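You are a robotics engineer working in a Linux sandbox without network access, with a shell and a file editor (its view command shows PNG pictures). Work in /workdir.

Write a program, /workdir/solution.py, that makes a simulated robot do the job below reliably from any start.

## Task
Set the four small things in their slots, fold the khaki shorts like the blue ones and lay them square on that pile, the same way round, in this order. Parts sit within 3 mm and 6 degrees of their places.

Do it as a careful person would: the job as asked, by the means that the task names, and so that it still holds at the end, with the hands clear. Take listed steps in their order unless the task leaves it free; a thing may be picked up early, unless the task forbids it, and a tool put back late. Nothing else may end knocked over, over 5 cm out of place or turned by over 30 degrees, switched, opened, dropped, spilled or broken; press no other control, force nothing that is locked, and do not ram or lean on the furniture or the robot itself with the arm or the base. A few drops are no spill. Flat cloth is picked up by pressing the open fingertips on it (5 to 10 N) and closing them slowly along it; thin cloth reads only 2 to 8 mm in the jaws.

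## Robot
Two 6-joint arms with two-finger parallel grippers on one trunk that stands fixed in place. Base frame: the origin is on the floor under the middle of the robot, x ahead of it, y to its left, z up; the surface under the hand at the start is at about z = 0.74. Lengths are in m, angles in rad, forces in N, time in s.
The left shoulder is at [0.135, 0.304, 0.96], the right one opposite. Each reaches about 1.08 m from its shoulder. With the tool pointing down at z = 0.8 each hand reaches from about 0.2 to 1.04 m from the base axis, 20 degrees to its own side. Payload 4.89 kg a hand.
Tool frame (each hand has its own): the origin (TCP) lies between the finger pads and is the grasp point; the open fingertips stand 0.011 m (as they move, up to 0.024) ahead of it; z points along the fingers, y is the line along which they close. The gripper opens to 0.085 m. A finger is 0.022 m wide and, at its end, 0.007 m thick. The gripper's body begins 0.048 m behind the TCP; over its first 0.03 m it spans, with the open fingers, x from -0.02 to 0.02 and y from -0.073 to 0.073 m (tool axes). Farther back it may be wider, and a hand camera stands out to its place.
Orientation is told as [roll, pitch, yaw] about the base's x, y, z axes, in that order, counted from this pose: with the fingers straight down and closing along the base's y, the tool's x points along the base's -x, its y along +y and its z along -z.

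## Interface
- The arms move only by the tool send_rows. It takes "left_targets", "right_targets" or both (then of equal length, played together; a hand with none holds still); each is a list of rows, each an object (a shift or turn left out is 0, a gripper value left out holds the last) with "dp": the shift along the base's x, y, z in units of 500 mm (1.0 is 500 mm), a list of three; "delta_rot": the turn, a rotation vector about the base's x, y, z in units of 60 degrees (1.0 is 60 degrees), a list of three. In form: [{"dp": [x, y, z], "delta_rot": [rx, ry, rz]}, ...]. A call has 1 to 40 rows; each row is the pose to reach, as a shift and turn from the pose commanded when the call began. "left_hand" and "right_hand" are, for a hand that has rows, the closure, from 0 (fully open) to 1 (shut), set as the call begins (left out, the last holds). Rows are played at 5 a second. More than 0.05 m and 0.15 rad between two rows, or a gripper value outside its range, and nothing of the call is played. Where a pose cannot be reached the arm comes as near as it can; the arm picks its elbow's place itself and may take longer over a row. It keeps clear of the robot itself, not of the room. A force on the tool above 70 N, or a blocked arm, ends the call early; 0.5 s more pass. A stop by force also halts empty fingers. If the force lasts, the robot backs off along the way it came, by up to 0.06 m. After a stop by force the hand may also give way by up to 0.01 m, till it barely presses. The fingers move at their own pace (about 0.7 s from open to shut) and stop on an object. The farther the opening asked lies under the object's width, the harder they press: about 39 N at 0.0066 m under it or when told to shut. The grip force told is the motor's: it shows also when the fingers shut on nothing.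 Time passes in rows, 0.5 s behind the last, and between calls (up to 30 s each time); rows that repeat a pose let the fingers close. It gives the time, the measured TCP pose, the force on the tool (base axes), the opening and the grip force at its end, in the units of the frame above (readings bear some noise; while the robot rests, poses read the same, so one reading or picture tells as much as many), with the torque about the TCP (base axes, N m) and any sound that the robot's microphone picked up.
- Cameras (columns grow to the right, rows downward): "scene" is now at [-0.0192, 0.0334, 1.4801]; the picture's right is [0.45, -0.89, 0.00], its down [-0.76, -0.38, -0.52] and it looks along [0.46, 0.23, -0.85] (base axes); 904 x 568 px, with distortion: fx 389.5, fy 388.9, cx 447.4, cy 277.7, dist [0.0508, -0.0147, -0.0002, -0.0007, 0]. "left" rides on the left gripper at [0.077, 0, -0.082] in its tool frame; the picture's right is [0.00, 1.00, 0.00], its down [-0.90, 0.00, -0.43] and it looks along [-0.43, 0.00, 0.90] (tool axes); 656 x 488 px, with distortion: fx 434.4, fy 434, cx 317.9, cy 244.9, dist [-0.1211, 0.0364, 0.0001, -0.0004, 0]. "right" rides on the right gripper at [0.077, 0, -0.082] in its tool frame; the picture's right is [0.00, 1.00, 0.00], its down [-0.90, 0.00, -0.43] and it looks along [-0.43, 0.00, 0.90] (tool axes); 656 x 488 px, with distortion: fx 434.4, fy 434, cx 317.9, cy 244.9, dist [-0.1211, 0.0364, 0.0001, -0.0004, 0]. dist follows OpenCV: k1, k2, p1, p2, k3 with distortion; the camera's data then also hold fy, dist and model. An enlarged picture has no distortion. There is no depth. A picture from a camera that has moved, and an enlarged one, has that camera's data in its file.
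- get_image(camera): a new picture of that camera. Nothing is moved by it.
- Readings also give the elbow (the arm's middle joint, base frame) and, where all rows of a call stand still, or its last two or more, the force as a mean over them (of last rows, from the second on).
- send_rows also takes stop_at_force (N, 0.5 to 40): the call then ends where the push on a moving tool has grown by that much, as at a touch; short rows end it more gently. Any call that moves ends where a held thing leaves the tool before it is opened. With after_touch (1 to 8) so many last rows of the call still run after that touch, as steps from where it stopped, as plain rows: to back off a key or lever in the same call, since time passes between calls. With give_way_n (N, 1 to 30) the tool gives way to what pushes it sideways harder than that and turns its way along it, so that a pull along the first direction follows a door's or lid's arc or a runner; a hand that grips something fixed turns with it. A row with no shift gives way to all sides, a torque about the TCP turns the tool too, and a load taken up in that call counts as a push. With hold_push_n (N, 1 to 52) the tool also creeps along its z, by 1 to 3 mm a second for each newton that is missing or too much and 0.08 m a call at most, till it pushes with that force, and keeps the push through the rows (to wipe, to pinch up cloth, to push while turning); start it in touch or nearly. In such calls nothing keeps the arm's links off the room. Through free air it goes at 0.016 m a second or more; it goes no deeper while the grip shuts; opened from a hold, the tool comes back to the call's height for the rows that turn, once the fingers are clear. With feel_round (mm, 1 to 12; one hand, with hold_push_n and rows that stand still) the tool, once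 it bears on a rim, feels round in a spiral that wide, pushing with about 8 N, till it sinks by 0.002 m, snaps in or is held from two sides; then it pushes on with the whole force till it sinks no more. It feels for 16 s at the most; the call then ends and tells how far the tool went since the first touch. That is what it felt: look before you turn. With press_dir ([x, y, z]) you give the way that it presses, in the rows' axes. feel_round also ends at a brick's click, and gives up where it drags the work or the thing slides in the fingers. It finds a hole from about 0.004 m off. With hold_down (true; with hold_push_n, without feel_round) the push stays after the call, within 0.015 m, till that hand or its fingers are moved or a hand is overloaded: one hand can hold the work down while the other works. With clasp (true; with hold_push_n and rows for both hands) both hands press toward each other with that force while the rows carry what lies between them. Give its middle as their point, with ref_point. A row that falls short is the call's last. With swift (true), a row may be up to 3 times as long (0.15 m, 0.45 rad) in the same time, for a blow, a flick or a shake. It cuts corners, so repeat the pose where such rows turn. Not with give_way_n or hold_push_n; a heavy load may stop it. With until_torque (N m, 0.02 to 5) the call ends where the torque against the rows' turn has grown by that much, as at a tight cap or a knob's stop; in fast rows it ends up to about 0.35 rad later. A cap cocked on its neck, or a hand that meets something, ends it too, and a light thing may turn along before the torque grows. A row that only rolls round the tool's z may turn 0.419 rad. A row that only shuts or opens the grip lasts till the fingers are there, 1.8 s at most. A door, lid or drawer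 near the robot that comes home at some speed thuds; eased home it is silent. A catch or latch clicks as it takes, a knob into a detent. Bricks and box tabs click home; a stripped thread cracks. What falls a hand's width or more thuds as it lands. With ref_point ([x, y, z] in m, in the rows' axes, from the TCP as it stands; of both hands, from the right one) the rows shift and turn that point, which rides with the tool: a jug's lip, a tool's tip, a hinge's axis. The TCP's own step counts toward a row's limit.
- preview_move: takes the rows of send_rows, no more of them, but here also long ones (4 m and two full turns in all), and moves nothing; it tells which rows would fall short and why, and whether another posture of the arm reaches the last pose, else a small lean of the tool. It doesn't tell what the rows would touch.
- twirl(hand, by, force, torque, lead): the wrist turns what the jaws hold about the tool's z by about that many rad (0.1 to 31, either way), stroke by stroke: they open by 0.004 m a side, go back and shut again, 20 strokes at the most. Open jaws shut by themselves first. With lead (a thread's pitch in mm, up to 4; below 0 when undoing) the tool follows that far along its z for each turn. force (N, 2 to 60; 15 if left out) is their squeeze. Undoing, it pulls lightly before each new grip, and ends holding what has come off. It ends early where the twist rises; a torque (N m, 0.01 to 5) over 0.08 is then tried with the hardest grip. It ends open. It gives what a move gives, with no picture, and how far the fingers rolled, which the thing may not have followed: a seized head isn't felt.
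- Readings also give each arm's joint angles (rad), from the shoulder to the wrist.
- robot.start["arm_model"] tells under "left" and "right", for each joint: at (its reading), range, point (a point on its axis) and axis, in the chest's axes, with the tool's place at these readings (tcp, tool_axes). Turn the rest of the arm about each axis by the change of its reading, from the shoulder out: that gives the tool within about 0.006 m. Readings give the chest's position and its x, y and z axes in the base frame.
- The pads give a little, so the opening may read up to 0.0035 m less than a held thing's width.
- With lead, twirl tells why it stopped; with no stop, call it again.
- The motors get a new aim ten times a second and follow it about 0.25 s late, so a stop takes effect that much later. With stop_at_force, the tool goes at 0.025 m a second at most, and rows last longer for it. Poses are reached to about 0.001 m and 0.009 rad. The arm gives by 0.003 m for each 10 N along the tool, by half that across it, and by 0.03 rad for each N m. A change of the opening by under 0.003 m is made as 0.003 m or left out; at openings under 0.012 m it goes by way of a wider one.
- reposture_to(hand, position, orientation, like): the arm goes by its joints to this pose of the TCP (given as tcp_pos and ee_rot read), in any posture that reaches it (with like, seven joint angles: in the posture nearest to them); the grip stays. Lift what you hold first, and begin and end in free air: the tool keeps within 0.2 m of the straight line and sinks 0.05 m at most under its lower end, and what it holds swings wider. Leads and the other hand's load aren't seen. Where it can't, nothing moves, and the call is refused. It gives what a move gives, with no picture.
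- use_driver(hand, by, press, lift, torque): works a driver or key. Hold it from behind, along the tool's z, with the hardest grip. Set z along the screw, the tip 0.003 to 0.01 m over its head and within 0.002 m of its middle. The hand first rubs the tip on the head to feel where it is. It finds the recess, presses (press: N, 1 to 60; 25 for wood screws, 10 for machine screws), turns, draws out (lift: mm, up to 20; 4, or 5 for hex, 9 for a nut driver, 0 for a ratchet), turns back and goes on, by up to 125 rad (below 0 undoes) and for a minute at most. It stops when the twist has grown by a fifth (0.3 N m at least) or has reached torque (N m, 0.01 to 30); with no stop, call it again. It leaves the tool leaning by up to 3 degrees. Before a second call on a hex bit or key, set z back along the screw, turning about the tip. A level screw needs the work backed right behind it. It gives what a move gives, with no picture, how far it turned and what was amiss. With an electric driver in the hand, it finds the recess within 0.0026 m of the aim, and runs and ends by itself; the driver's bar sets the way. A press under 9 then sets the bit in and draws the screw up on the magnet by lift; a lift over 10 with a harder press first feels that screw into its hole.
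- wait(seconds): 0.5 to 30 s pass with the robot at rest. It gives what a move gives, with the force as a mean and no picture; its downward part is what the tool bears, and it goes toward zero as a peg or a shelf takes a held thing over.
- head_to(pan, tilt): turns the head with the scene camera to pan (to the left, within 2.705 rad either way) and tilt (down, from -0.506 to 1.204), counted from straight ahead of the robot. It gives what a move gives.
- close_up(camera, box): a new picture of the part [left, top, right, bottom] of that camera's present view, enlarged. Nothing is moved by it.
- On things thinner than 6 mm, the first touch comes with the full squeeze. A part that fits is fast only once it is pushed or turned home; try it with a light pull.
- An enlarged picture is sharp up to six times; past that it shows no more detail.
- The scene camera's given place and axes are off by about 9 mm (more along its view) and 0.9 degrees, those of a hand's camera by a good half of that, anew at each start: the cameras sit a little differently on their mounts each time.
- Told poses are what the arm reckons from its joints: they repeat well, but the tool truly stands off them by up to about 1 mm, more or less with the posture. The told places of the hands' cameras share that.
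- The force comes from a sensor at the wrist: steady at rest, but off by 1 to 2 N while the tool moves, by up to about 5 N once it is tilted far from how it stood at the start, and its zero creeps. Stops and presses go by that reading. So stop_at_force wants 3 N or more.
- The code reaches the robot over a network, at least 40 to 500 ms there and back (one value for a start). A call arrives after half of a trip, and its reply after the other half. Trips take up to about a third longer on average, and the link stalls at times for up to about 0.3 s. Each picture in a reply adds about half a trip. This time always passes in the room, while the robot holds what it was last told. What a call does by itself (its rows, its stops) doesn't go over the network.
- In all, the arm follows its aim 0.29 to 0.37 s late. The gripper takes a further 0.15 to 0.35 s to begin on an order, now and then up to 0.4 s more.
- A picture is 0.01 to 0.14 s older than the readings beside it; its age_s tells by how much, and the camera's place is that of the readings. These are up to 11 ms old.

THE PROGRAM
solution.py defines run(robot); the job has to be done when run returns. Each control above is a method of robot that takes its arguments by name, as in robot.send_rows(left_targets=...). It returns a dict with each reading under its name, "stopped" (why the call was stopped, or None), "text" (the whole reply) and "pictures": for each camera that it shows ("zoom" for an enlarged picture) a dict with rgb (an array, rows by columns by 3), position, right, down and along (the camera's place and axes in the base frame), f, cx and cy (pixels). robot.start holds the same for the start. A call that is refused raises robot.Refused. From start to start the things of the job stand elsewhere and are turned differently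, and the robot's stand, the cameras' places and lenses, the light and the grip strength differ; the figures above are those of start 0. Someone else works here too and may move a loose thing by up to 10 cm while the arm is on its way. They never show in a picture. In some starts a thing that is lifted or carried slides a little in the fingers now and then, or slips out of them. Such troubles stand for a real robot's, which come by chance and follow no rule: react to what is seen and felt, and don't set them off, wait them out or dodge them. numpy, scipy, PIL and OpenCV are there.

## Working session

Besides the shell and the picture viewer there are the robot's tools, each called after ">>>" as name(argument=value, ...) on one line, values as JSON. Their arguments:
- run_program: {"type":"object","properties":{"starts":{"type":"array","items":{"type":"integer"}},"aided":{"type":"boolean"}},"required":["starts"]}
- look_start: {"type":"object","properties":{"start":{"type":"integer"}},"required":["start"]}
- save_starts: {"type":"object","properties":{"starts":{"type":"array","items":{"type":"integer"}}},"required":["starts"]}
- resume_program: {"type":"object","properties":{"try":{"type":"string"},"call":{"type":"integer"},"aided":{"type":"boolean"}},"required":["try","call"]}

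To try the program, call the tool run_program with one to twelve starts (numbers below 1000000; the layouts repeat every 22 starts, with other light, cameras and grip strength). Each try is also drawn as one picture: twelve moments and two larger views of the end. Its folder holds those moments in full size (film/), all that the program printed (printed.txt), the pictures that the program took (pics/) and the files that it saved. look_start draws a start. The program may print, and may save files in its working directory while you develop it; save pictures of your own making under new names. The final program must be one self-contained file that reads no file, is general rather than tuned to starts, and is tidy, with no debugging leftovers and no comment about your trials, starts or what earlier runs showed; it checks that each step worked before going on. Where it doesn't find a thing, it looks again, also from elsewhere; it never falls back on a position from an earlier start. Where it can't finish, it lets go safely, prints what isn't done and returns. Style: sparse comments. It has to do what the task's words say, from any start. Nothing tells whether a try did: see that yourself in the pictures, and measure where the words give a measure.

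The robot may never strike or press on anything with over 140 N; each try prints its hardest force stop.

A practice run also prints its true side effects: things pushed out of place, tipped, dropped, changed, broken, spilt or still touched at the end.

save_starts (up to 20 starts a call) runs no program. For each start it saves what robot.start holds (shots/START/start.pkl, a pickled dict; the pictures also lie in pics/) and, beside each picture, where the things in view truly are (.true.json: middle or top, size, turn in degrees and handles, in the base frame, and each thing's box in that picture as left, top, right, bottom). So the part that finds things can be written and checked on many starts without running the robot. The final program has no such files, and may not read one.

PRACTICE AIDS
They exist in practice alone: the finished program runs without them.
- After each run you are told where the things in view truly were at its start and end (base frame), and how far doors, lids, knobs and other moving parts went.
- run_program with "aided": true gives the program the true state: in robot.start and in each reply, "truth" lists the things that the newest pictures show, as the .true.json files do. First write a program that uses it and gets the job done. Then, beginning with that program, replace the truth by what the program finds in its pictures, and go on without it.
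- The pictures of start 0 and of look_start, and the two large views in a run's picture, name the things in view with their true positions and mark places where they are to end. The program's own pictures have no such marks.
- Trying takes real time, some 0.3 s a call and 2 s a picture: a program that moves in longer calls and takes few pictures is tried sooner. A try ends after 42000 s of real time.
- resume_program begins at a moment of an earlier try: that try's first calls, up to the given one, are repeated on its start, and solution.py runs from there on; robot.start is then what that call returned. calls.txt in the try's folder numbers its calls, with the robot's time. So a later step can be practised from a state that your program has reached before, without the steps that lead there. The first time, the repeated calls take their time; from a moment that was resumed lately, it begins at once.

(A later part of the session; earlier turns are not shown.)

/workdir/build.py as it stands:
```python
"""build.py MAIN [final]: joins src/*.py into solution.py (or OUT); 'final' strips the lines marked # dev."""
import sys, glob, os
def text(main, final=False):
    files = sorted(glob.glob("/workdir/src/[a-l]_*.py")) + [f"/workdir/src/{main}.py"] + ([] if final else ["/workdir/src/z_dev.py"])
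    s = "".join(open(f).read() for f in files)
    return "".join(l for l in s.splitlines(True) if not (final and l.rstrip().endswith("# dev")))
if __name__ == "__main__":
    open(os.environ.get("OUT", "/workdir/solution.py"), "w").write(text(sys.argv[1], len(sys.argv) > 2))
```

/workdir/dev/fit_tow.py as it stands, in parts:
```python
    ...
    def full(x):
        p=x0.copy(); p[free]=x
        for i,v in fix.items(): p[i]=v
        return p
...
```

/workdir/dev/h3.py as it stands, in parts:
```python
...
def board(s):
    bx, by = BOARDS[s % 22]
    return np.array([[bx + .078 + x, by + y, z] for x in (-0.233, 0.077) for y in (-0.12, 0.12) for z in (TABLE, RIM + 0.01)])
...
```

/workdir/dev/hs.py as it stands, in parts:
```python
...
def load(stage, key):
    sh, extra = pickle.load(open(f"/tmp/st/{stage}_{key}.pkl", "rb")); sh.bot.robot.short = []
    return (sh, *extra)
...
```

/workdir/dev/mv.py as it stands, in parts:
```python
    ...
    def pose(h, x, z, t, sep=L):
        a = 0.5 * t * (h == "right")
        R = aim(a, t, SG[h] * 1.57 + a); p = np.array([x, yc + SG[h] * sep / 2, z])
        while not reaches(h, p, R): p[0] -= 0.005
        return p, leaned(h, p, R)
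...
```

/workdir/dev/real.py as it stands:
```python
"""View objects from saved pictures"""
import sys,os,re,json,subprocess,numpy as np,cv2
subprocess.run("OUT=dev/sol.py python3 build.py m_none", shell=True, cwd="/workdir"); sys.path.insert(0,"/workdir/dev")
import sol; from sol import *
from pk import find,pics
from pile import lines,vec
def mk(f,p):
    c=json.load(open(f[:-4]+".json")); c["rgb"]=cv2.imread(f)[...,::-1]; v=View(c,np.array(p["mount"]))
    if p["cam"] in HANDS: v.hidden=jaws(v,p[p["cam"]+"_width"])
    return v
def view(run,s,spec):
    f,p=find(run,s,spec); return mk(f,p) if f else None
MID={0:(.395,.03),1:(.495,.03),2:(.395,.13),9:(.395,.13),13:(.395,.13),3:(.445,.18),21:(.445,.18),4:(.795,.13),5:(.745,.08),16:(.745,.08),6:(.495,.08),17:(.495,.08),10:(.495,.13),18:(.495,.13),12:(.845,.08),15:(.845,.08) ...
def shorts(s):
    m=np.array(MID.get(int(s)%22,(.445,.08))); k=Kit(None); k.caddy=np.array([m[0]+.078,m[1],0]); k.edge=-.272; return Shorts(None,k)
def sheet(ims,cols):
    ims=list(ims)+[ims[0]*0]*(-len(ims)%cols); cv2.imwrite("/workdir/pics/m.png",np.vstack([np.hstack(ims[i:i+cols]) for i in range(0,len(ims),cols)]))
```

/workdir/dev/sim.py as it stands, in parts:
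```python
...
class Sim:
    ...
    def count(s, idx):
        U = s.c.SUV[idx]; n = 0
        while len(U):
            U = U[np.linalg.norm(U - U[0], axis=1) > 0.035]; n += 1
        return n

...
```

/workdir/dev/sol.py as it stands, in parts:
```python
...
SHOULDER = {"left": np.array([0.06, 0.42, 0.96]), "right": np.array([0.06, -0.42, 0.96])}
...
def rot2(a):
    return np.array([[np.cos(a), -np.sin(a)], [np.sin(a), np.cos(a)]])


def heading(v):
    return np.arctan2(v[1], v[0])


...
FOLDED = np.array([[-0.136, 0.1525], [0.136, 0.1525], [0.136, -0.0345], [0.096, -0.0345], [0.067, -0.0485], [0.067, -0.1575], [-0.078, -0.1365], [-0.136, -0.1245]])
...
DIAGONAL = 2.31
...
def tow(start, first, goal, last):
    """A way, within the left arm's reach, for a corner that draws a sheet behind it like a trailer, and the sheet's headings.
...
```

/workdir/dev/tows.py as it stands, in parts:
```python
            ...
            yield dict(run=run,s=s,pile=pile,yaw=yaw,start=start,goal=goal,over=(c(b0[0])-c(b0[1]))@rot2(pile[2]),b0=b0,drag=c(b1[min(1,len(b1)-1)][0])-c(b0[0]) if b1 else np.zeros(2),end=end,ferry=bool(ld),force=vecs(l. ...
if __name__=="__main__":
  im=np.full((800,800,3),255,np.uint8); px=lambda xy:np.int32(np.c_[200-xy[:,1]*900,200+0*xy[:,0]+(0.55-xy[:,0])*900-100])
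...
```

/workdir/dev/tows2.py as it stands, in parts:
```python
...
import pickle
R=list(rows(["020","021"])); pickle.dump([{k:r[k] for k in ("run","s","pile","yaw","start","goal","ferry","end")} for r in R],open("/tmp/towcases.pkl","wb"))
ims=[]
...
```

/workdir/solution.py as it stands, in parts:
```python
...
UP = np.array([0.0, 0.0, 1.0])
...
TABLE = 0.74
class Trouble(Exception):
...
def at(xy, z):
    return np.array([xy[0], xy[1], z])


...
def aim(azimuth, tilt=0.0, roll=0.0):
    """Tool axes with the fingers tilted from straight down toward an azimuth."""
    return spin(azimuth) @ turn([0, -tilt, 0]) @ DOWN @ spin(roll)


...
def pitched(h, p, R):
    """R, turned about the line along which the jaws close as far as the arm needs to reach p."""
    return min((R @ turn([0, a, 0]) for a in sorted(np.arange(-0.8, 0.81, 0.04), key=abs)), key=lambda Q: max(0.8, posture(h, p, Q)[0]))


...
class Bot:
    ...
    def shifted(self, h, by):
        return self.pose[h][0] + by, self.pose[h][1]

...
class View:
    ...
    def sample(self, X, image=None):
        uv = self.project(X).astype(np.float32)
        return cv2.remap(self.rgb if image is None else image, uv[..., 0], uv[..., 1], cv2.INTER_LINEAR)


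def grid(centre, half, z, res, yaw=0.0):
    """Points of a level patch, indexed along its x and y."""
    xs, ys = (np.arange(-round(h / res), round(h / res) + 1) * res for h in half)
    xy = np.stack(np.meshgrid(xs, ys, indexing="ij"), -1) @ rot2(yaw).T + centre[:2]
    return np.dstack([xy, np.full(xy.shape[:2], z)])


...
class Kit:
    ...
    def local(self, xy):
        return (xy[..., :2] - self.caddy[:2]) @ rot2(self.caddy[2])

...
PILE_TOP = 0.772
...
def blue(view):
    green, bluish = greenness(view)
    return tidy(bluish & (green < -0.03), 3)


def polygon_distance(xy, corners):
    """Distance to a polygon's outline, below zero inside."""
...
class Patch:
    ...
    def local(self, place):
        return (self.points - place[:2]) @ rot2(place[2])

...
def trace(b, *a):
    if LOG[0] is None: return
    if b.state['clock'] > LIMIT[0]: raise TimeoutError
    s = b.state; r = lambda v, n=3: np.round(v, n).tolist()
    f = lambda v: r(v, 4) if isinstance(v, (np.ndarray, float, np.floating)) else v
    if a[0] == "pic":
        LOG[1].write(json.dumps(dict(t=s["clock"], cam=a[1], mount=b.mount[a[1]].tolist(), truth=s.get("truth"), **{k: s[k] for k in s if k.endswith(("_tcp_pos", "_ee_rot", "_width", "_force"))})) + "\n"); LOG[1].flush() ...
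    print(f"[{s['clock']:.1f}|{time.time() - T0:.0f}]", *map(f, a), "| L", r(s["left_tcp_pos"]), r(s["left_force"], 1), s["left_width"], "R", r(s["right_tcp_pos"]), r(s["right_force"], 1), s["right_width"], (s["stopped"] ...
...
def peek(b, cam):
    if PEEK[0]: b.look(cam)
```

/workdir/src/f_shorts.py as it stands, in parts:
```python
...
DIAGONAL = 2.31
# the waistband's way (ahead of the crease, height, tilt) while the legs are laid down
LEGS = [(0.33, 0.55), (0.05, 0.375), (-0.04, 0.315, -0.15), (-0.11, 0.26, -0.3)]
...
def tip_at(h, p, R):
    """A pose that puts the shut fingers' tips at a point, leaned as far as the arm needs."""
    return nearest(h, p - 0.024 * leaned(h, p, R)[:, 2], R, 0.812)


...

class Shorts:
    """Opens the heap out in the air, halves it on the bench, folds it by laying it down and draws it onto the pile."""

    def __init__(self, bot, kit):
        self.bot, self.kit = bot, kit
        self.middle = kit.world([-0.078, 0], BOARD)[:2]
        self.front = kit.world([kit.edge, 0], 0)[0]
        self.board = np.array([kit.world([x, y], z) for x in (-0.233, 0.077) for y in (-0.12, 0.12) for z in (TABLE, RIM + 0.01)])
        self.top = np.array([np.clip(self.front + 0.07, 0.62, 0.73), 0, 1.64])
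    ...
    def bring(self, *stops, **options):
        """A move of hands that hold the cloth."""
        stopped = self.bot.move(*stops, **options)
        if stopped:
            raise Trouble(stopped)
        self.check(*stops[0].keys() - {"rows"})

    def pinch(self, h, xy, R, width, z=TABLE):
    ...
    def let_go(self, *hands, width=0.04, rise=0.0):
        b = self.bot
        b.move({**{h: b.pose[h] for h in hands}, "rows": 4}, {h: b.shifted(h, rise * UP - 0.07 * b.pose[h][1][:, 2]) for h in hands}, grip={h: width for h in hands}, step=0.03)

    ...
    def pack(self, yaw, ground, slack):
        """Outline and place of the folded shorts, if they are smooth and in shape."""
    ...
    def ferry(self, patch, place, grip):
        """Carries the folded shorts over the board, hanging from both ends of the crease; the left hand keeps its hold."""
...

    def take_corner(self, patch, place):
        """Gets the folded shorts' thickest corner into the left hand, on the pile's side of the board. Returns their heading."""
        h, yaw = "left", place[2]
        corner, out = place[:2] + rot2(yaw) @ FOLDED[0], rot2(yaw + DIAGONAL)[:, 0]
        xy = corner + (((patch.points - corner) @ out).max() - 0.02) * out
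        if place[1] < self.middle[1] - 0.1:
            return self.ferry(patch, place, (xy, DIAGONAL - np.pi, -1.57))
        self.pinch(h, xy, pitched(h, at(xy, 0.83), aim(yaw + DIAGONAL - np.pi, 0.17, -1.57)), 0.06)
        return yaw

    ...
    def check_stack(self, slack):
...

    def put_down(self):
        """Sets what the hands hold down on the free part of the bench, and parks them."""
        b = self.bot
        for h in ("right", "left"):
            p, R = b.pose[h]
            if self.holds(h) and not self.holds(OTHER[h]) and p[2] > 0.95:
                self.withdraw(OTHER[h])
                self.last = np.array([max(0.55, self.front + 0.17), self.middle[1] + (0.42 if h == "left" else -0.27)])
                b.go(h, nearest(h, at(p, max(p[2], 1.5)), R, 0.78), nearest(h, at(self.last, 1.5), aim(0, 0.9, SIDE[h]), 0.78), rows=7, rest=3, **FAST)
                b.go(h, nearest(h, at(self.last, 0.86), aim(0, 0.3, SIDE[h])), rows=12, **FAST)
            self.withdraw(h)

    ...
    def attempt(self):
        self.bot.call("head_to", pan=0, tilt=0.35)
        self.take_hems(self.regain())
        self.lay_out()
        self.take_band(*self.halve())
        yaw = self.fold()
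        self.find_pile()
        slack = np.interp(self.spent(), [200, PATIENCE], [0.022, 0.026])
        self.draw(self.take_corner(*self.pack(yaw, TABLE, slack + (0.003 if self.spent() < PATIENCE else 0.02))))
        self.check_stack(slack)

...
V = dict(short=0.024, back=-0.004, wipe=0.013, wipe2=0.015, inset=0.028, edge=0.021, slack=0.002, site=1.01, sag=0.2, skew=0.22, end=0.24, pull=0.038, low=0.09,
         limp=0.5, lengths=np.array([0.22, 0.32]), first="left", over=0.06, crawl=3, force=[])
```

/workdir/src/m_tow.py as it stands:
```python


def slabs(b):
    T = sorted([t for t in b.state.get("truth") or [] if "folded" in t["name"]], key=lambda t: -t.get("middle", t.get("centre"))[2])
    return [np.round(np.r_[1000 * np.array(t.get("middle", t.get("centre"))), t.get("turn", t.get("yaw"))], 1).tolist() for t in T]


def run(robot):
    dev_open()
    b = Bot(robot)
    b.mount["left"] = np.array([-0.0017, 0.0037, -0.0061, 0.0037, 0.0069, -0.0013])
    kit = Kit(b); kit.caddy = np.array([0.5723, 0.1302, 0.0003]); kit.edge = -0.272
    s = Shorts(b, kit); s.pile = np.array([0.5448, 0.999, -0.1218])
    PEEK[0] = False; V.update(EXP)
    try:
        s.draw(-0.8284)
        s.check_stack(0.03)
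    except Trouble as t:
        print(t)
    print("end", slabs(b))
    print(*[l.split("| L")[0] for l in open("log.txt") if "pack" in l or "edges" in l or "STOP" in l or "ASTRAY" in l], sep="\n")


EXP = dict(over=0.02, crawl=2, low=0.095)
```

View /workdir/pics/m.png

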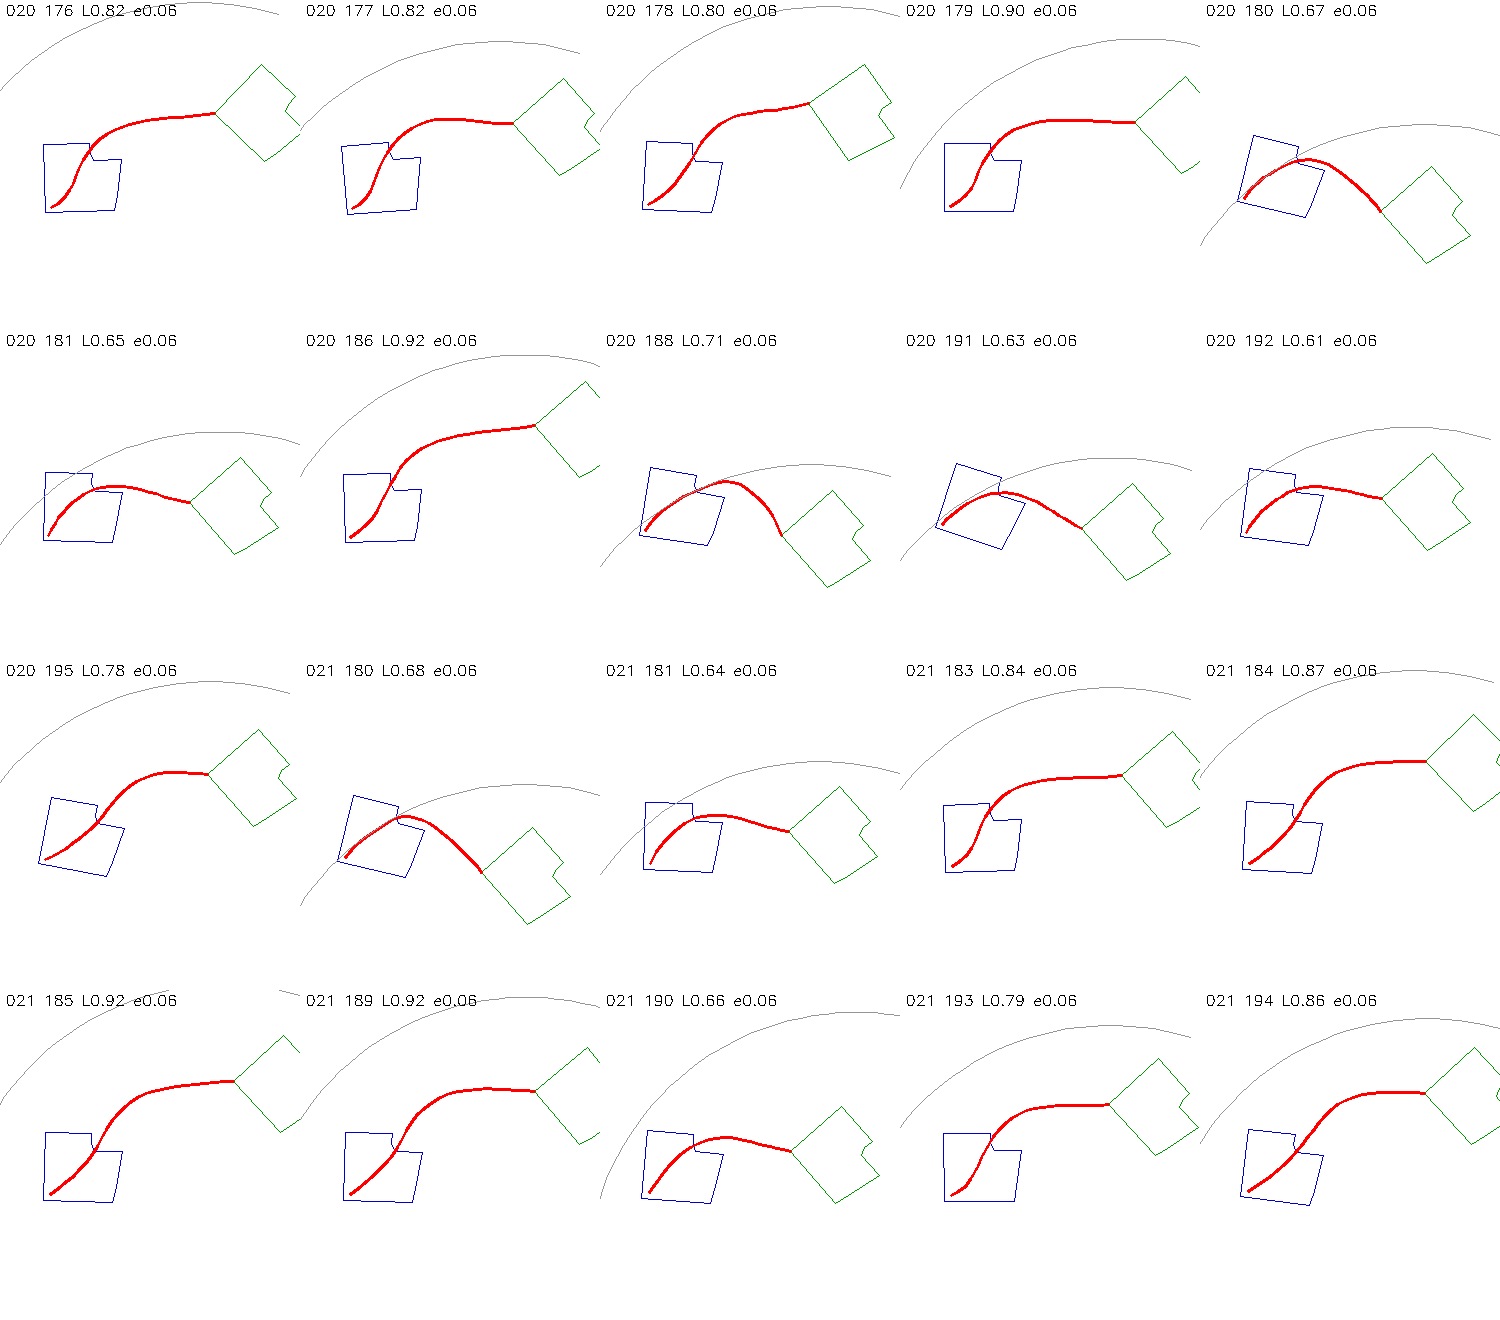

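```bash
cd /workdir/dev; cat > tows3.py <<'E'
import pickle,time,sys
from real import *
R=pickle.load(open("/tmp/towcases.pkl","rb"))
def trail(pl,first,L,limp):
    h=first; Q=np.vstack([np.linspace(a,b,4,endpoint=False) for a,b in zip(pl,pl[1:])]+[pl[-1:]])
    for d in np.diff(Q,axis=0):
        x=heading(d)-h; x=np.arctan2(np.sin(x),np.cos(x)); h+=np.linalg.norm(d)*np.sin(x)/np.interp(abs(x),[.1,.5],[1,limp])/L
    return h
def tow2(start, first, goal, last, lengths=np.array([.13,.22]), W=(1000,50,.6,1.5,.5),n=100):
    def way(p):
        courses, step = np.interp(np.linspace(0, 1, 24), np.linspace(0, 1, 7), p[1:]), p[0] / 24
        headings = [np.full(2, first)]
        for course in courses:
            headings.append(headings[-1] + step * np.sin(course - headings[-1]) / lengths)
        return start + step * np.cumsum(np.c_[np.cos(courses), np.sin(courses)], 0), np.array(headings[1:]), courses
    def misfit(p):
        places, headings, courses = way(p)
        beyond = np.linalg.norm(places - SHOULDER["left"][:2], axis=1) - 1.08
        return np.r_[W[0] * (places[-1] - goal), W[1] * (headings[-1] - last), np.linspace(W[2], W[3], 24) * (courses - headings.mean(1)), W[4] * np.diff(p[1:]), 300 * np.maximum(beyond, 0)]
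    f=least_squares(misfit, np.r_[1.05*np.linalg.norm(goal - start), heading(goal - start)+np.linspace(-.4,.4,7)], max_nfev=n)
    places, headings, _ = way(f.x); tow2.f=f
    return np.vstack([start, places]), np.r_[first, headings.mean(1)]
if __name__=="__main__":
  kw=eval(sys.argv[1]); ims=[]
  for r in R:
    pile=r["pile"]; last=pile[2]+DIAGONAL; t=time.time(); pl,hd=tow2(r["start"],r["yaw"]+DIAGONAL,r["goal"],last+.06,**kw); t=time.time()-t
    po,_=tow(r["start"],r["yaw"]+DIAGONAL,r["goal"],last+.06)
    M=[(.11,1),(.15,1),(.2,1),(.26,1),(.24,.5)]; e=lambda pl:np.round([100*(trail(pl,r["yaw"]+2.35,*m)-pile[2]-2.35) for m in M]).astype(int)
    print(r["run"],r["s"],"F" if r["ferry"] else " ","nfev",tow2.f.nfev,"cost %.2f t %.2f"%(tow2.f.cost,t),"goal err %.1f"%(1000*np.linalg.norm(pl[-1]-r["goal"])),"new",e(pl),"old",e(po))
    im=np.full((300,300,3),255,np.uint8); px=lambda xy:np.int32(np.c_[20+(pile[1]+.25-xy[:,1])*230,165-(xy[:,0]-pile[0]-.05)*230])
    cv2.polylines(im,[px(FOLDED@rot2(pile[2]).T+pile[:2])],True,(200,0,0),1); cv2.polylines(im,[px((FOLDED-FOLDED[0])@rot2(r["yaw"]).T+r["start"])],True,(0,150,0),1)
    cv2.polylines(im,[px(po)],False,(180,180,180),2);cv2.polylines(im,[px(pl)],False,(0,0,255),1); cv2.putText(im,"%s %s"%(r["run"],r["s"]),(5,15),0,.5,(0,0,0)); ims.append(im)
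  cv2.imwrite("/workdir/pics/m.png",np.vstack([np.hstack(ims[i:i+5]) for i in range(0,len(ims),5)]))
E
python3 tows3.py "dict(W=(200,15,.6,1.5,1))"
```

```text
020 176   nfev 7 cost 0.98 t 0.01 goal err 0.2 new [ 5  3 -2 -8 -1] old [ 1  1 -3 -8  2]
020 177   nfev 10 cost 1.48 t 0.02 goal err 0.2 new [  6   3  -3 -10   0] old [  1   0  -4 -11   2]
020 178   nfev 5 cost 0.64 t 0.01 goal err 0.1 new [ 4  3 -1 -6 -1] old [-1  0 -1 -6  2]
020 179   nfev 7 cost 1.01 t 0.01 goal err 0.1 new [ 5  3 -2 -8 -1] old [ 0  0 -3 -9  2]
020 180 F nfev 45 cost 4.90 t 0.06 goal err 0.6 new [  8   2  -6 -17   0] old [ 11  -2 -15 -26   1]
020 181 F nfev 17 cost 3.71 t 0.03 goal err 0.4 new [  8   4  -4 -14   4] old [ 11  -1 -13 -24   1]
020 186   nfev 6 cost 0.57 t 0.01 goal err 0.1 new [ 4  3 -1 -6 -1] old [-1  1  0 -5  2]
020 188 F nfev 76 cost 5.78 t 0.09 goal err 1.2 new [  9   1 -10 -21  -3] old [ 12   1 -12 -24   1]
020 191 F nfev 13 cost 3.66 t 0.02 goal err 0.5 new [  8   3  -5 -14   1] old [ 11   0 -11 -21   1]
020 192 F nfev 12 cost 3.17 t 0.02 goal err 0.5 new [  8   3  -5 -14   1] old [ 12   2  -9 -19   2]
020 195   nfev 5 cost 0.38 t 0.01 goal err 0.1 new [ 4  2  0 -4 -1] old [-2  0  0 -3  2]
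021 180 F nfev 59 cost 5.06 t 0.07 goal err 0.7 new [  8   2  -7 -17   0] old [ 11  -1 -15 -27   1]
021 181 F nfev 17 cost 3.81 t 0.03 goal err 0.5 new [  8   4  -4 -14   4] old [ 11  -1 -13 -25   1]
021 183   nfev 7 cost 1.09 t 0.01 goal err 0.2 new [ 5  3 -2 -8 -1] old [  1   0  -3 -10   2]
021 184   nfev 5 cost 0.47 t 0.01 goal err 0.1 new [ 4  2 -1 -5 -1] old [-2  0 -1 -4  2]
021 185   nfev 5 cost 0.43 t 0.01 goal err 0.1 new [ 4  3  0 -5 -1] old [-2  0 -1 -4  2]
021 189   nfev 6 cost 0.56 t 0.01 goal err 0.1 new [ 4  3 -1 -6 -1] old [-2  0 -1 -5  2]
021 190 F nfev 12 cost 2.88 t 0.02 goal err 0.4 new [  8   3  -5 -14   1] old [ 12   4  -7 -17   2]
021 193   nfev 6 cost 1.02 t 0.01 goal err 0.2 new [ 5  3 -2 -8 -1] old [ 1  1 -2 -7  2]
021 194   nfev 5 cost 0.37 t 0.01 goal err 0.1 new [ 4  2  0 -4 -1] old [-2  0  0 -3  2]
```

View /workdir/pics/m.png

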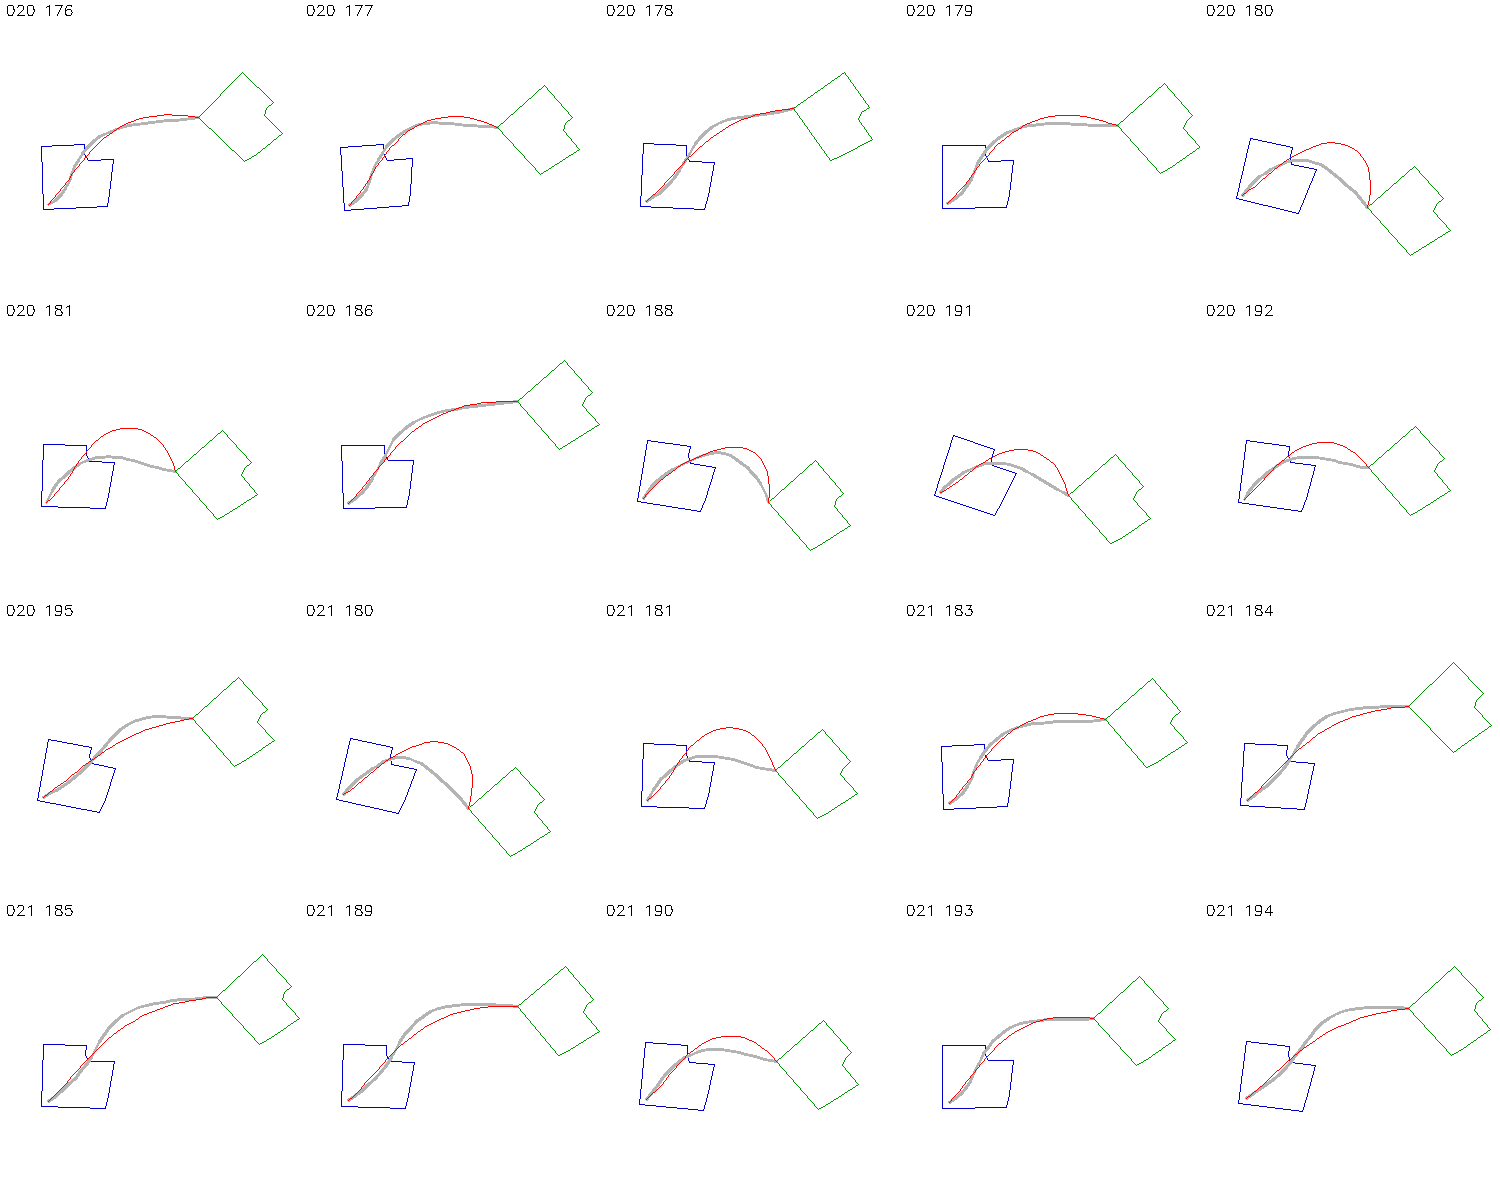

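```bash
cd /workdir/dev; sed -i 's/W\[4\] \* np.diff(p\[1:\]), /W[4] * np.diff(p[1:]), W[5] * np.maximum(abs(courses - headings.mean(1)) - W[6], 0), /' tows3.py; for w in "(200,15,.6,1.5,1,6,.6)" "(200,15,1.2,1.5,1,0,.6)" "(200,10,1.5,1.5,1,0,.6)"; do echo $w; python3 tows3.py "dict(W=$w)" | grep "F \|194\|177" | cut -c1-100; done; python3 - <<'E'
import numpy as np
from tows3 import *
for W in [(200,15,.6,1.5,1,6,.6),(200,15,1.2,1.5,1,0,.6),(200,10,1.5,1.5,1,0,.6)]:
    o=[]
    for r in R:
        if r["ferry"]:
            pl,hd=tow2(r["start"],r["yaw"]+DIAGONAL,r["goal"],r["pile"][2]+DIAGONAL+.05,W=W); c=np.arctan2(*np.diff(pl,axis=0).T[::-1])-hd[:-1]; o.append("%.2f/%.2f/%.2f"%(c.min(),c.max(),c[-1]))
    print(W,*o)
o=[]
for r in R:
    if r["ferry"]:
        pl,hd=tow(r["start"],r["yaw"]+DIAGONAL,r["goal"],r["pile"][2]+DIAGONAL+.02); c=np.arctan2(*np.diff(pl,axis=0).T[::-1])-hd[:-1]; o.append("%.2f/%.2f/%.2f"%(c.min(),c.max(),c[-1]))
print("old",*o)
E
```

```text
(200,15,.6,1.5,1,6,.6)
020 177   nfev 10 cost 1.48 t 0.02 goal err 0.2 new [  6   3  -3 -10   0] old [  1   0  -4 -11   2]
020 180 F nfev 30 cost 5.80 t 0.04 goal err 1.0 new [ 10   2  -9 -21   0] old [ 11  -2 -15 -26   1]
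020 181 F nfev 13 cost 3.85 t 0.03 goal err 0.5 new [  9   3  -5 -16   3] old [ 11  -1 -13 -24   1]
020 188 F nfev 37 cost 6.62 t 0.05 goal err 1.6 new [ 10   0 -12 -24  -1] old [ 12   1 -12 -24   1]
020 191 F nfev 13 cost 3.89 t 0.02 goal err 0.6 new [  9   2  -7 -16   1] old [ 11   0 -11 -21   1]
020 192 F nfev 11 cost 3.17 t 0.02 goal err 0.5 new [  8   3  -6 -15   1] old [ 12   2  -9 -19   2]
021 180 F nfev 45 cost 6.11 t 0.06 goal err 1.1 new [ 10   2 -10 -22   0] old [ 11  -1 -15 -27   1]
021 181 F nfev 13 cost 3.97 t 0.02 goal err 0.6 new [  9   3  -6 -16   3] old [ 11  -1 -13 -25   1]
021 190 F nfev 11 cost 2.88 t 0.02 goal err 0.4 new [  8   3  -5 -14   1] old [ 12   4  -7 -17   2]
021 194   nfev 5 cost 0.37 t 0.01 goal err 0.1 new [ 4  2  0 -4 -1] old [-2  0  0 -3  2]
(200,15,1.2,1.5,1,0,.6)
020 177   nfev 7 cost 1.85 t 0.01 goal err 0.3 new [  6   3  -4 -11  -1] old [  1   0  -4 -11   2]
020 180 F nfev 12 cost 7.25 t 0.02 goal err 1.0 new [ 10   2 -10 -21   1] old [ 11  -2 -15 -26   1]
020 181 F nfev 13 cost 4.98 t 0.02 goal err 0.7 new [ 10   3  -7 -18   1] old [ 11  -1 -13 -24   1]
020 188 F nfev 16 cost 8.00 t 0.02 goal err 1.6 new [ 10   0 -12 -24  -1] old [ 12   1 -12 -24   1]
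020 191 F nfev 8 cost 4.96 t 0.02 goal err 0.8 new [ 10   2  -8 -18   0] old [ 11   0 -11 -21   1]
020 192 F nfev 8 cost 3.94 t 0.02 goal err 0.7 new [  9   2  -7 -17  -1] old [ 12   2  -9 -19   2]
021 180 F nfev 13 cost 7.57 t 0.02 goal err 1.1 new [ 10   2 -10 -21   1] old [ 11  -1 -15 -27   1]
021 181 F nfev 13 cost 5.10 t 0.02 goal err 0.7 new [ 10   3  -8 -19   1] old [ 11  -1 -13 -25   1]
021 190 F nfev 8 cost 3.59 t 0.02 goal err 0.6 new [  9   2  -7 -16  -1] old [ 12   4  -7 -17   2]
021 194   nfev 5 cost 0.55 t 0.01 goal err 0.1 new [ 4  2  0 -4 -1] old [-2  0  0 -3  2]
(200,10,1.5,1.5,1,0,.6)
020 177   nfev 6 cost 1.53 t 0.01 goal err 0.2 new [  7   1  -6 -14  -4] old [  1   0  -4 -11   2]
020 180 F nfev 17 cost 6.17 t 0.03 goal err 1.0 new [ 10  -2 -15 -27   1] old [ 11  -2 -15 -26   1]
020 181 F nfev 8 cost 3.94 t 0.02 goal err 0.6 new [ 10   0 -12 -23  -1] old [ 11  -1 -13 -24   1]
020 188 F nfev 10 cost 6.45 t 0.02 goal err 1.2 new [  9  -3 -17 -29   0] old [ 12   1 -12 -24   1]
020 191 F nfev 7 cost 3.95 t 0.01 goal err 0.7 new [  9  -2 -12 -22  -1] old [ 11   0 -11 -21   1]
020 192 F nfev 7 cost 2.98 t 0.01 goal err 0.5 new [  8  -1 -11 -20  -3] old [ 12   2  -9 -19   2]
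021 180 F nfev 17 cost 6.49 t 0.03 goal err 1.0 new [ 10  -2 -15 -27   1] old [ 11  -1 -15 -27   1]
021 181 F nfev 8 cost 4.02 t 0.02 goal err 0.6 new [ 10  -1 -12 -23  -1] old [ 11  -1 -13 -25   1]
021 190 F nfev 7 cost 2.74 t 0.01 goal err 0.5 new [  8   0 -10 -19  -3] old [ 12   4  -7 -17   2]
021 194   nfev 5 cost 0.60 t 0.01 goal err 0.0 new [ 4  2 -1 -5 -2] old [-2  0  0 -3  2]
(200, 15, 0.6, 1.5, 1, 6, 0.6) -0.78/0.68/0.18 -0.75/0.64/0.02 -0.78/0.71/0.36 -0.74/0.57/0.13 -0.71/0.53/0.09 -0.78/0.69/0.20 -0.75/0.64/0.03 -0.71/0.53/0.05
(200, 15, 1.2, 1.5, 1, 0, 0.6) -1.05/0.64/0.22 -0.63/0.58/0.15 -1.03/0.59/0.39 -0.73/0.50/0.24 -0.42/0.47/0.21 -1.09/0.65/0.22 -0.63/0.58/0.16 -0.39/0.47/0.17
(200, 10, 1.5, 1.5, 1, 0, 0.6) -0.68/0.58/0.48 -0.33/0.49/0.39 -0.67/0.54/0.52 -0.47/0.48/0.44 -0.20/0.42/0.36 -0.71/0.59/0.49 -0.33/0.50/0.40 -0.17/0.41/0.33
old -1.51/0.78/-0.39 -0.16/0.47/0.40 -0.47/0.66/0.45 -0.46/0.48/0.30 -0.10/0.50/0.46 -1.55/0.81/-0.39 -0.13/0.47/0.45 -0.17/0.50/-0.13
```

```bash
cd /workdir; python3 - <<'E'
def sub(path, a, b, n=1):
    s=open(path).read(); assert s.count(a)>=1, (path,a); assert n==0 or s.count(a)==n,(a,s.count(a)); open(path,"w").write(s.replace(a,b))
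F="src/f_shorts.py"
s=open(F).read(); i=s.index("    def way(p):"); j=s.index("class Shorts")
s=s[:i]+'''    def way(p):
        courses, step = np.interp(np.linspace(0, 1, 24), np.linspace(0, 1, 7), p[1:]), p[0] / 24
        headings = [np.full(2, first)]
        for course in courses:
            headings.append(headings[-1] + step * np.sin(course - headings[-1]) / TRAIL)
        return start + step * np.cumsum(np.c_[np.cos(courses), np.sin(courses)], 0), np.array(headings[1:]), courses

    def misfit(p):
        places, headings, courses = way(p)
        hitch, far = courses - headings.mean(1), np.linalg.norm(places - SHOULDER["left"][:2], axis=1)
        return np.r_[200 * (places[-1] - goal), 15 * (headings[-1] - last), np.linspace(0.6, 1.5, 24) * hitch, np.diff(p[1:]), 6 * np.maximum(abs(hitch) - 0.6, 0), 300 * np.maximum(far - 1.08, 0)]
    guess = np.r_[1.05 * np.linalg.norm(goal - start), heading(goal - start) + np.linspace(-0.4, 0.4, 7)]
    places, headings, _ = way(least_squares(misfit, guess, max_nfev=100).x)
    return np.vstack([start, places]), np.r_[first, headings.mean(1)]


'''+s[j:]
open(F,"w").write(s)
sub(F,"# the waistband's way","# least and greatest distance behind that corner of the point about which they swing when drawn\nTRAIL = np.array([0.13, 0.22])\n# the waistband's way")
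sub(F,"limp=0.5, lengths=np.array([0.22, 0.32]), ","lever=0.17, ")
sub(F,"over=0.06","over=0.05")
s=open(F).read(); i=s.index("    def take_corner("); j=s.index("    def put_down(")
s=s[:i]+'''    def take_corner(self, patch, place, ground=TABLE):
        """Gets the folded shorts' thickest corner into the left hand, on the pile's side of the board. Returns their heading."""
        h, yaw = "left", place[2]
        corner, out = place[:2] + rot2(yaw) @ FOLDED[0], rot2(yaw + DIAGONAL)[:, 0]
        xy = corner + (((patch.points - corner) @ out).max() - 0.02) * out
        if place[1] < self.middle[1] - 0.1:
            return self.ferry(patch, place, (xy, DIAGONAL - np.pi, -1.57))
        self.pinch(h, xy, pitched(h, at(xy, ground + 0.09), aim(yaw + DIAGONAL - np.pi, 0.17, -1.57)), 0.06, ground)
        return yaw

    def draw(self, yaw):
        """Draws the folded shorts onto the pile by that corner, slowly and well lifted, so that the pile stays put."""
        b, h = self.bot, "left"
        start, last = b.pose[h][0] + 0.024 * b.pose[h][1][:, 2], self.pile[2] + DIAGONAL
        goal = self.pile[:2] + rot2(self.pile[2]) @ FOLDED[0] - V["pull"] * rot2(last)[:, 0]
        places, headings = tow(start[:2], yaw + DIAGONAL, goal, last + V["over"])
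        heights = np.interp(np.linspace(0, 1, len(places)), [0, 0.15, 0.7, 1], [start[2], PILE_TOP + V["low"], PILE_TOP + V["low"], PILE_TOP + 0.02])
        tilts = 0.6 * np.clip((1.05 - np.linalg.norm(places - SHOULDER[h][:2], axis=1)) / 0.1, 0.15, 1)
        stops = [{h: tip_at(h, at(xy, z), aim(ahead + np.pi, tilt, -1.57)), "rows": V["crawl"] if np.linalg.norm(xy - self.pile[:2]) < 0.24 else 1}
                 for xy, z, ahead, tilt in zip(places, heights, headings, tilts)]
        self.bring(*stops[1:], step=0.04)
        trace(b, "drawn", goal, headings[-1] - last); peek(b, h)  # dev
        self.let_go(h, width=0.035, rise=0.03)
        self.last = self.pile[:2]

    def straighten(self, patch, place):
        """Swings the shorts about their middle by that corner, and draws them on if they lie short."""
        b, h = self.bot, "left"
        axes = rot2(self.take_corner(patch, place, PILE_TOP) + DIAGONAL)
        short = (self.pile[:2] - place[:2]) @ axes[:, 0]
        shift = axes @ [max(short, 0) + V["taut"], V["lever"] * (self.pile[2] - place[2])]
        self.bring({h: b.shifted(h, 0.025 * UP)}, {h: b.shifted(h, at(shift, 0.025))}, {h: b.shifted(h, at(shift, 0.008))}, step=0.006)
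        trace(b, "straightened", short, shift)  # dev
        self.let_go(h, width=0.035, rise=0.03)

    def misplaced(self, patch, place):
        """How far the shorts' edges, size or heading are from the pile's, as a length."""
        xy = patch.local(self.pile)
        over = np.r_[FOLDED.min(0) - xy.min(0), xy.max(0) - FOLDED.max(0)]
        size = np.ptp(patch.local(place), axis=0) - np.ptp(FOLDED, axis=0)
        X = grid(self.pile, (0.28, 0.28), TABLE + 0.015, 0.004)
        showing = (X[patch.view.sample(X, blue(patch.view)) > 0, :2] - self.pile[:2]) @ rot2(self.pile[2])
        stray = (polygon_distance(showing, FOLDED) > 0.02).sum() * 0.004 ** 2
        trace(self.bot, "edges", over, place - self.pile, size, stray)  # dev
        if V["force"].pop() if V["force"] else False: raise Trouble("forced")  # dev
        if stray > 0.001:
            raise Trouble("the pile has shifted")
        return abs(np.r_[over, size, (place[2] - self.pile[2]) / 4]).max()

    def settle(self, slack):
        patch, place = self.pack(self.pile[2], PILE_TOP, slack)
        if self.misplaced(patch, place) > 0.017:
            self.straighten(patch, place)
            if self.misplaced(*self.pack(self.pile[2], PILE_TOP, slack)) > slack:
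                raise Trouble("the shorts don't lie square on the pile")

'''+s[j:]
s=s.replace("self.check_stack(slack)","self.settle(slack)").replace("lever=0.17, ","lever=0.17, taut=0.003, ")
open(F,"w").write(s)
sub("src/m_tow.py","s.check_stack(0.03)","s.settle(0.03)")
sub("src/m_tow.py",'"STOP" in l','"STOP" in l or "straight" in l or "pinch" in l')
E
sed -i 's/^EXP = .*/EXP = dict(over=-0.06)/' src/m_tow.py; python3 build.py m_tow; python3 -c "import ast;ast.parse(open('/workdir/solution.py').read())"
```

```text
(no output)
```

>>> resume_program(try="021_start194", call=190, aided=true)

```text
start 194: the program ran to its end; ended at 342 s after 12 calls; force stops 0; side effects: none; picture: runs/026_start194/film.png
truly, at the start (base frame, m): sorting magnet middle [0.48, 0.025, 0.762], turned -84.0 degrees; yellow chalk middle [0.327, 0.138, 0.749], turned -90.0 degrees; insulating tape middle [0.341, 0.034, 0.758], turned 1.0 degrees; rubbing stone middle [0.406, 0.139, 0.762], turned 169.0 degrees; khaki work shorts middle [0.459, 0.604, 0.775], its own corners (two of the hem, then the upper outer ends) [[0.507, 0.59, 0.741], [0.5, 0.711, 0.741], [0.391, 0.72, 0.744], [0.367, 0.572, 0.743]], the middle of its top edge [0.438, 0.676, 0.741], 17% lying open; small board middle [0.495, 0.13, 0.746], turned -90.0 degrees; slotted caddy middle [0.573, 0.13, 0.759], turned -90.0 degrees
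truly, at the end (base frame, m): insulating tape middle [0.598, 0.18, 0.769], turned 125.0 degrees; khaki work shorts middle [0.501, 1.028, 0.78], its own corners (two of the hem, then the upper outer ends) [[0.562, 0.854, 0.783], [0.546, 0.851, 0.787], [0.649, 0.953, 0.778], [0.62, 0.963, 0.794]], the middle of its top edge [0.652, 1.135, 0.793], 30% lying open; folded work shorts middle [0.545, 0.998, 0.764], turned -95.0 degrees; folded work shorts middle [0.538, 1.004, 0.748], turned -98.0 degrees; towel middle [0.523, 1.3, 0.76], its own corners [[0.453, 1.342, 0.741], [0.411, 1.248, 0.756], [0.668, 1.259, 0.741], [0.619, 1.388, 0.741]], 28% lying open
the shorts don't lie square on the pile
end [[545.0, 998.0, 764.0, -95.0], [538.0, 1004.0, 748.0, -98.0]]
[326.2|470] pack [0.532, 0.9876, -0.2346] 0.0034 [0.0096, -0.0122] 0.0067 -0.0138 0.0 False 
[326.2|470] edges [0.0175, 0.0003, -0.0017, -0.0011] [-0.0128, -0.0114, -0.1128] [0.0096, -0.0122] 0.0 
[332.9|556] pinch left 
[336.3|662] straightened 0.0038 [-0.0201, -0.0033] 
[341.2|750] ASTRAY 6 6 0.0082 ]] head pan, tilt: [0.0, 0.353] 
[341.2|752] pack [0.5192, 1.001, -0.1236] 0.0028 [0.0008, -0.0338] 0.0024 -0.0156 0.0051 False 
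[341.2|752] edges [0.0282, -0.035, -0.0273, 0.0011] [-0.0256, 0.002, -0.0018] [0.0008, -0.0338] 0.0
```

```bash
cd /workdir; ls runs/026_start194/pics; python3 - <<'E'
import cv2,glob,numpy as np
fs=sorted(glob.glob("/workdir/runs/026_start194/pics/*left.png"))[-2:]
cv2.imwrite("/workdir/pics/m.png",np.hstack([cv2.imread(f) for f in fs]))
E
cut -c1-330 runs/026_start194/log.txt | grep -v "pack\|edges" | sed 's/| L/\n    | L/' | cut -c1-150
```

```text
233_left.json
233_left.png
241_left.json
241_left.png
[320.7|411] drawn [0.4503, 1.1359] -0.0618 
    | L [0.442, 1.148, 0.809] [3.0, -2.0, 0.9] 0.0065 R [0.42, -0.6, 1.132] [0.4, 0.1, -0.3] 0.0853 
[330.9|504] touch left 
    | L [0.445, 1.148, 0.794] [0.6, -0.4, 2.7] 0.0605 R [0.42, -0.6, 1.132] [1.0, -0.1, -0.2] 0.0853 stopped in row 1 (left hand): the force on the to
[332.9|556] pinch left 
    | L [0.448, 1.147, 0.805] [4.5, -5.2, 12.2] 0.0073 R [0.42, -0.601, 1.131] [0.8, -0.2, -0.1] 0.0853 
[336.3|662] straightened 0.0038 [-0.0201, -0.0033] 
    | L [0.425, 1.146, 0.809] [0.9, 0.3, 3.8] 0.006 R [0.42, -0.6, 1.132] [0.7, -0.1, -0.1] 0.0853 
[341.2|750] ASTRAY 6 6 0.0082 ]] head pan, tilt: [0.0, 0.353] 
    | L [0.453, 1.115, 1.085] [-0.3, 0.5, -0.3] 0.0853 R [0.42, -0.6, 1.132] [-0.4, -0.2, 0.2] 0.0853 
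```

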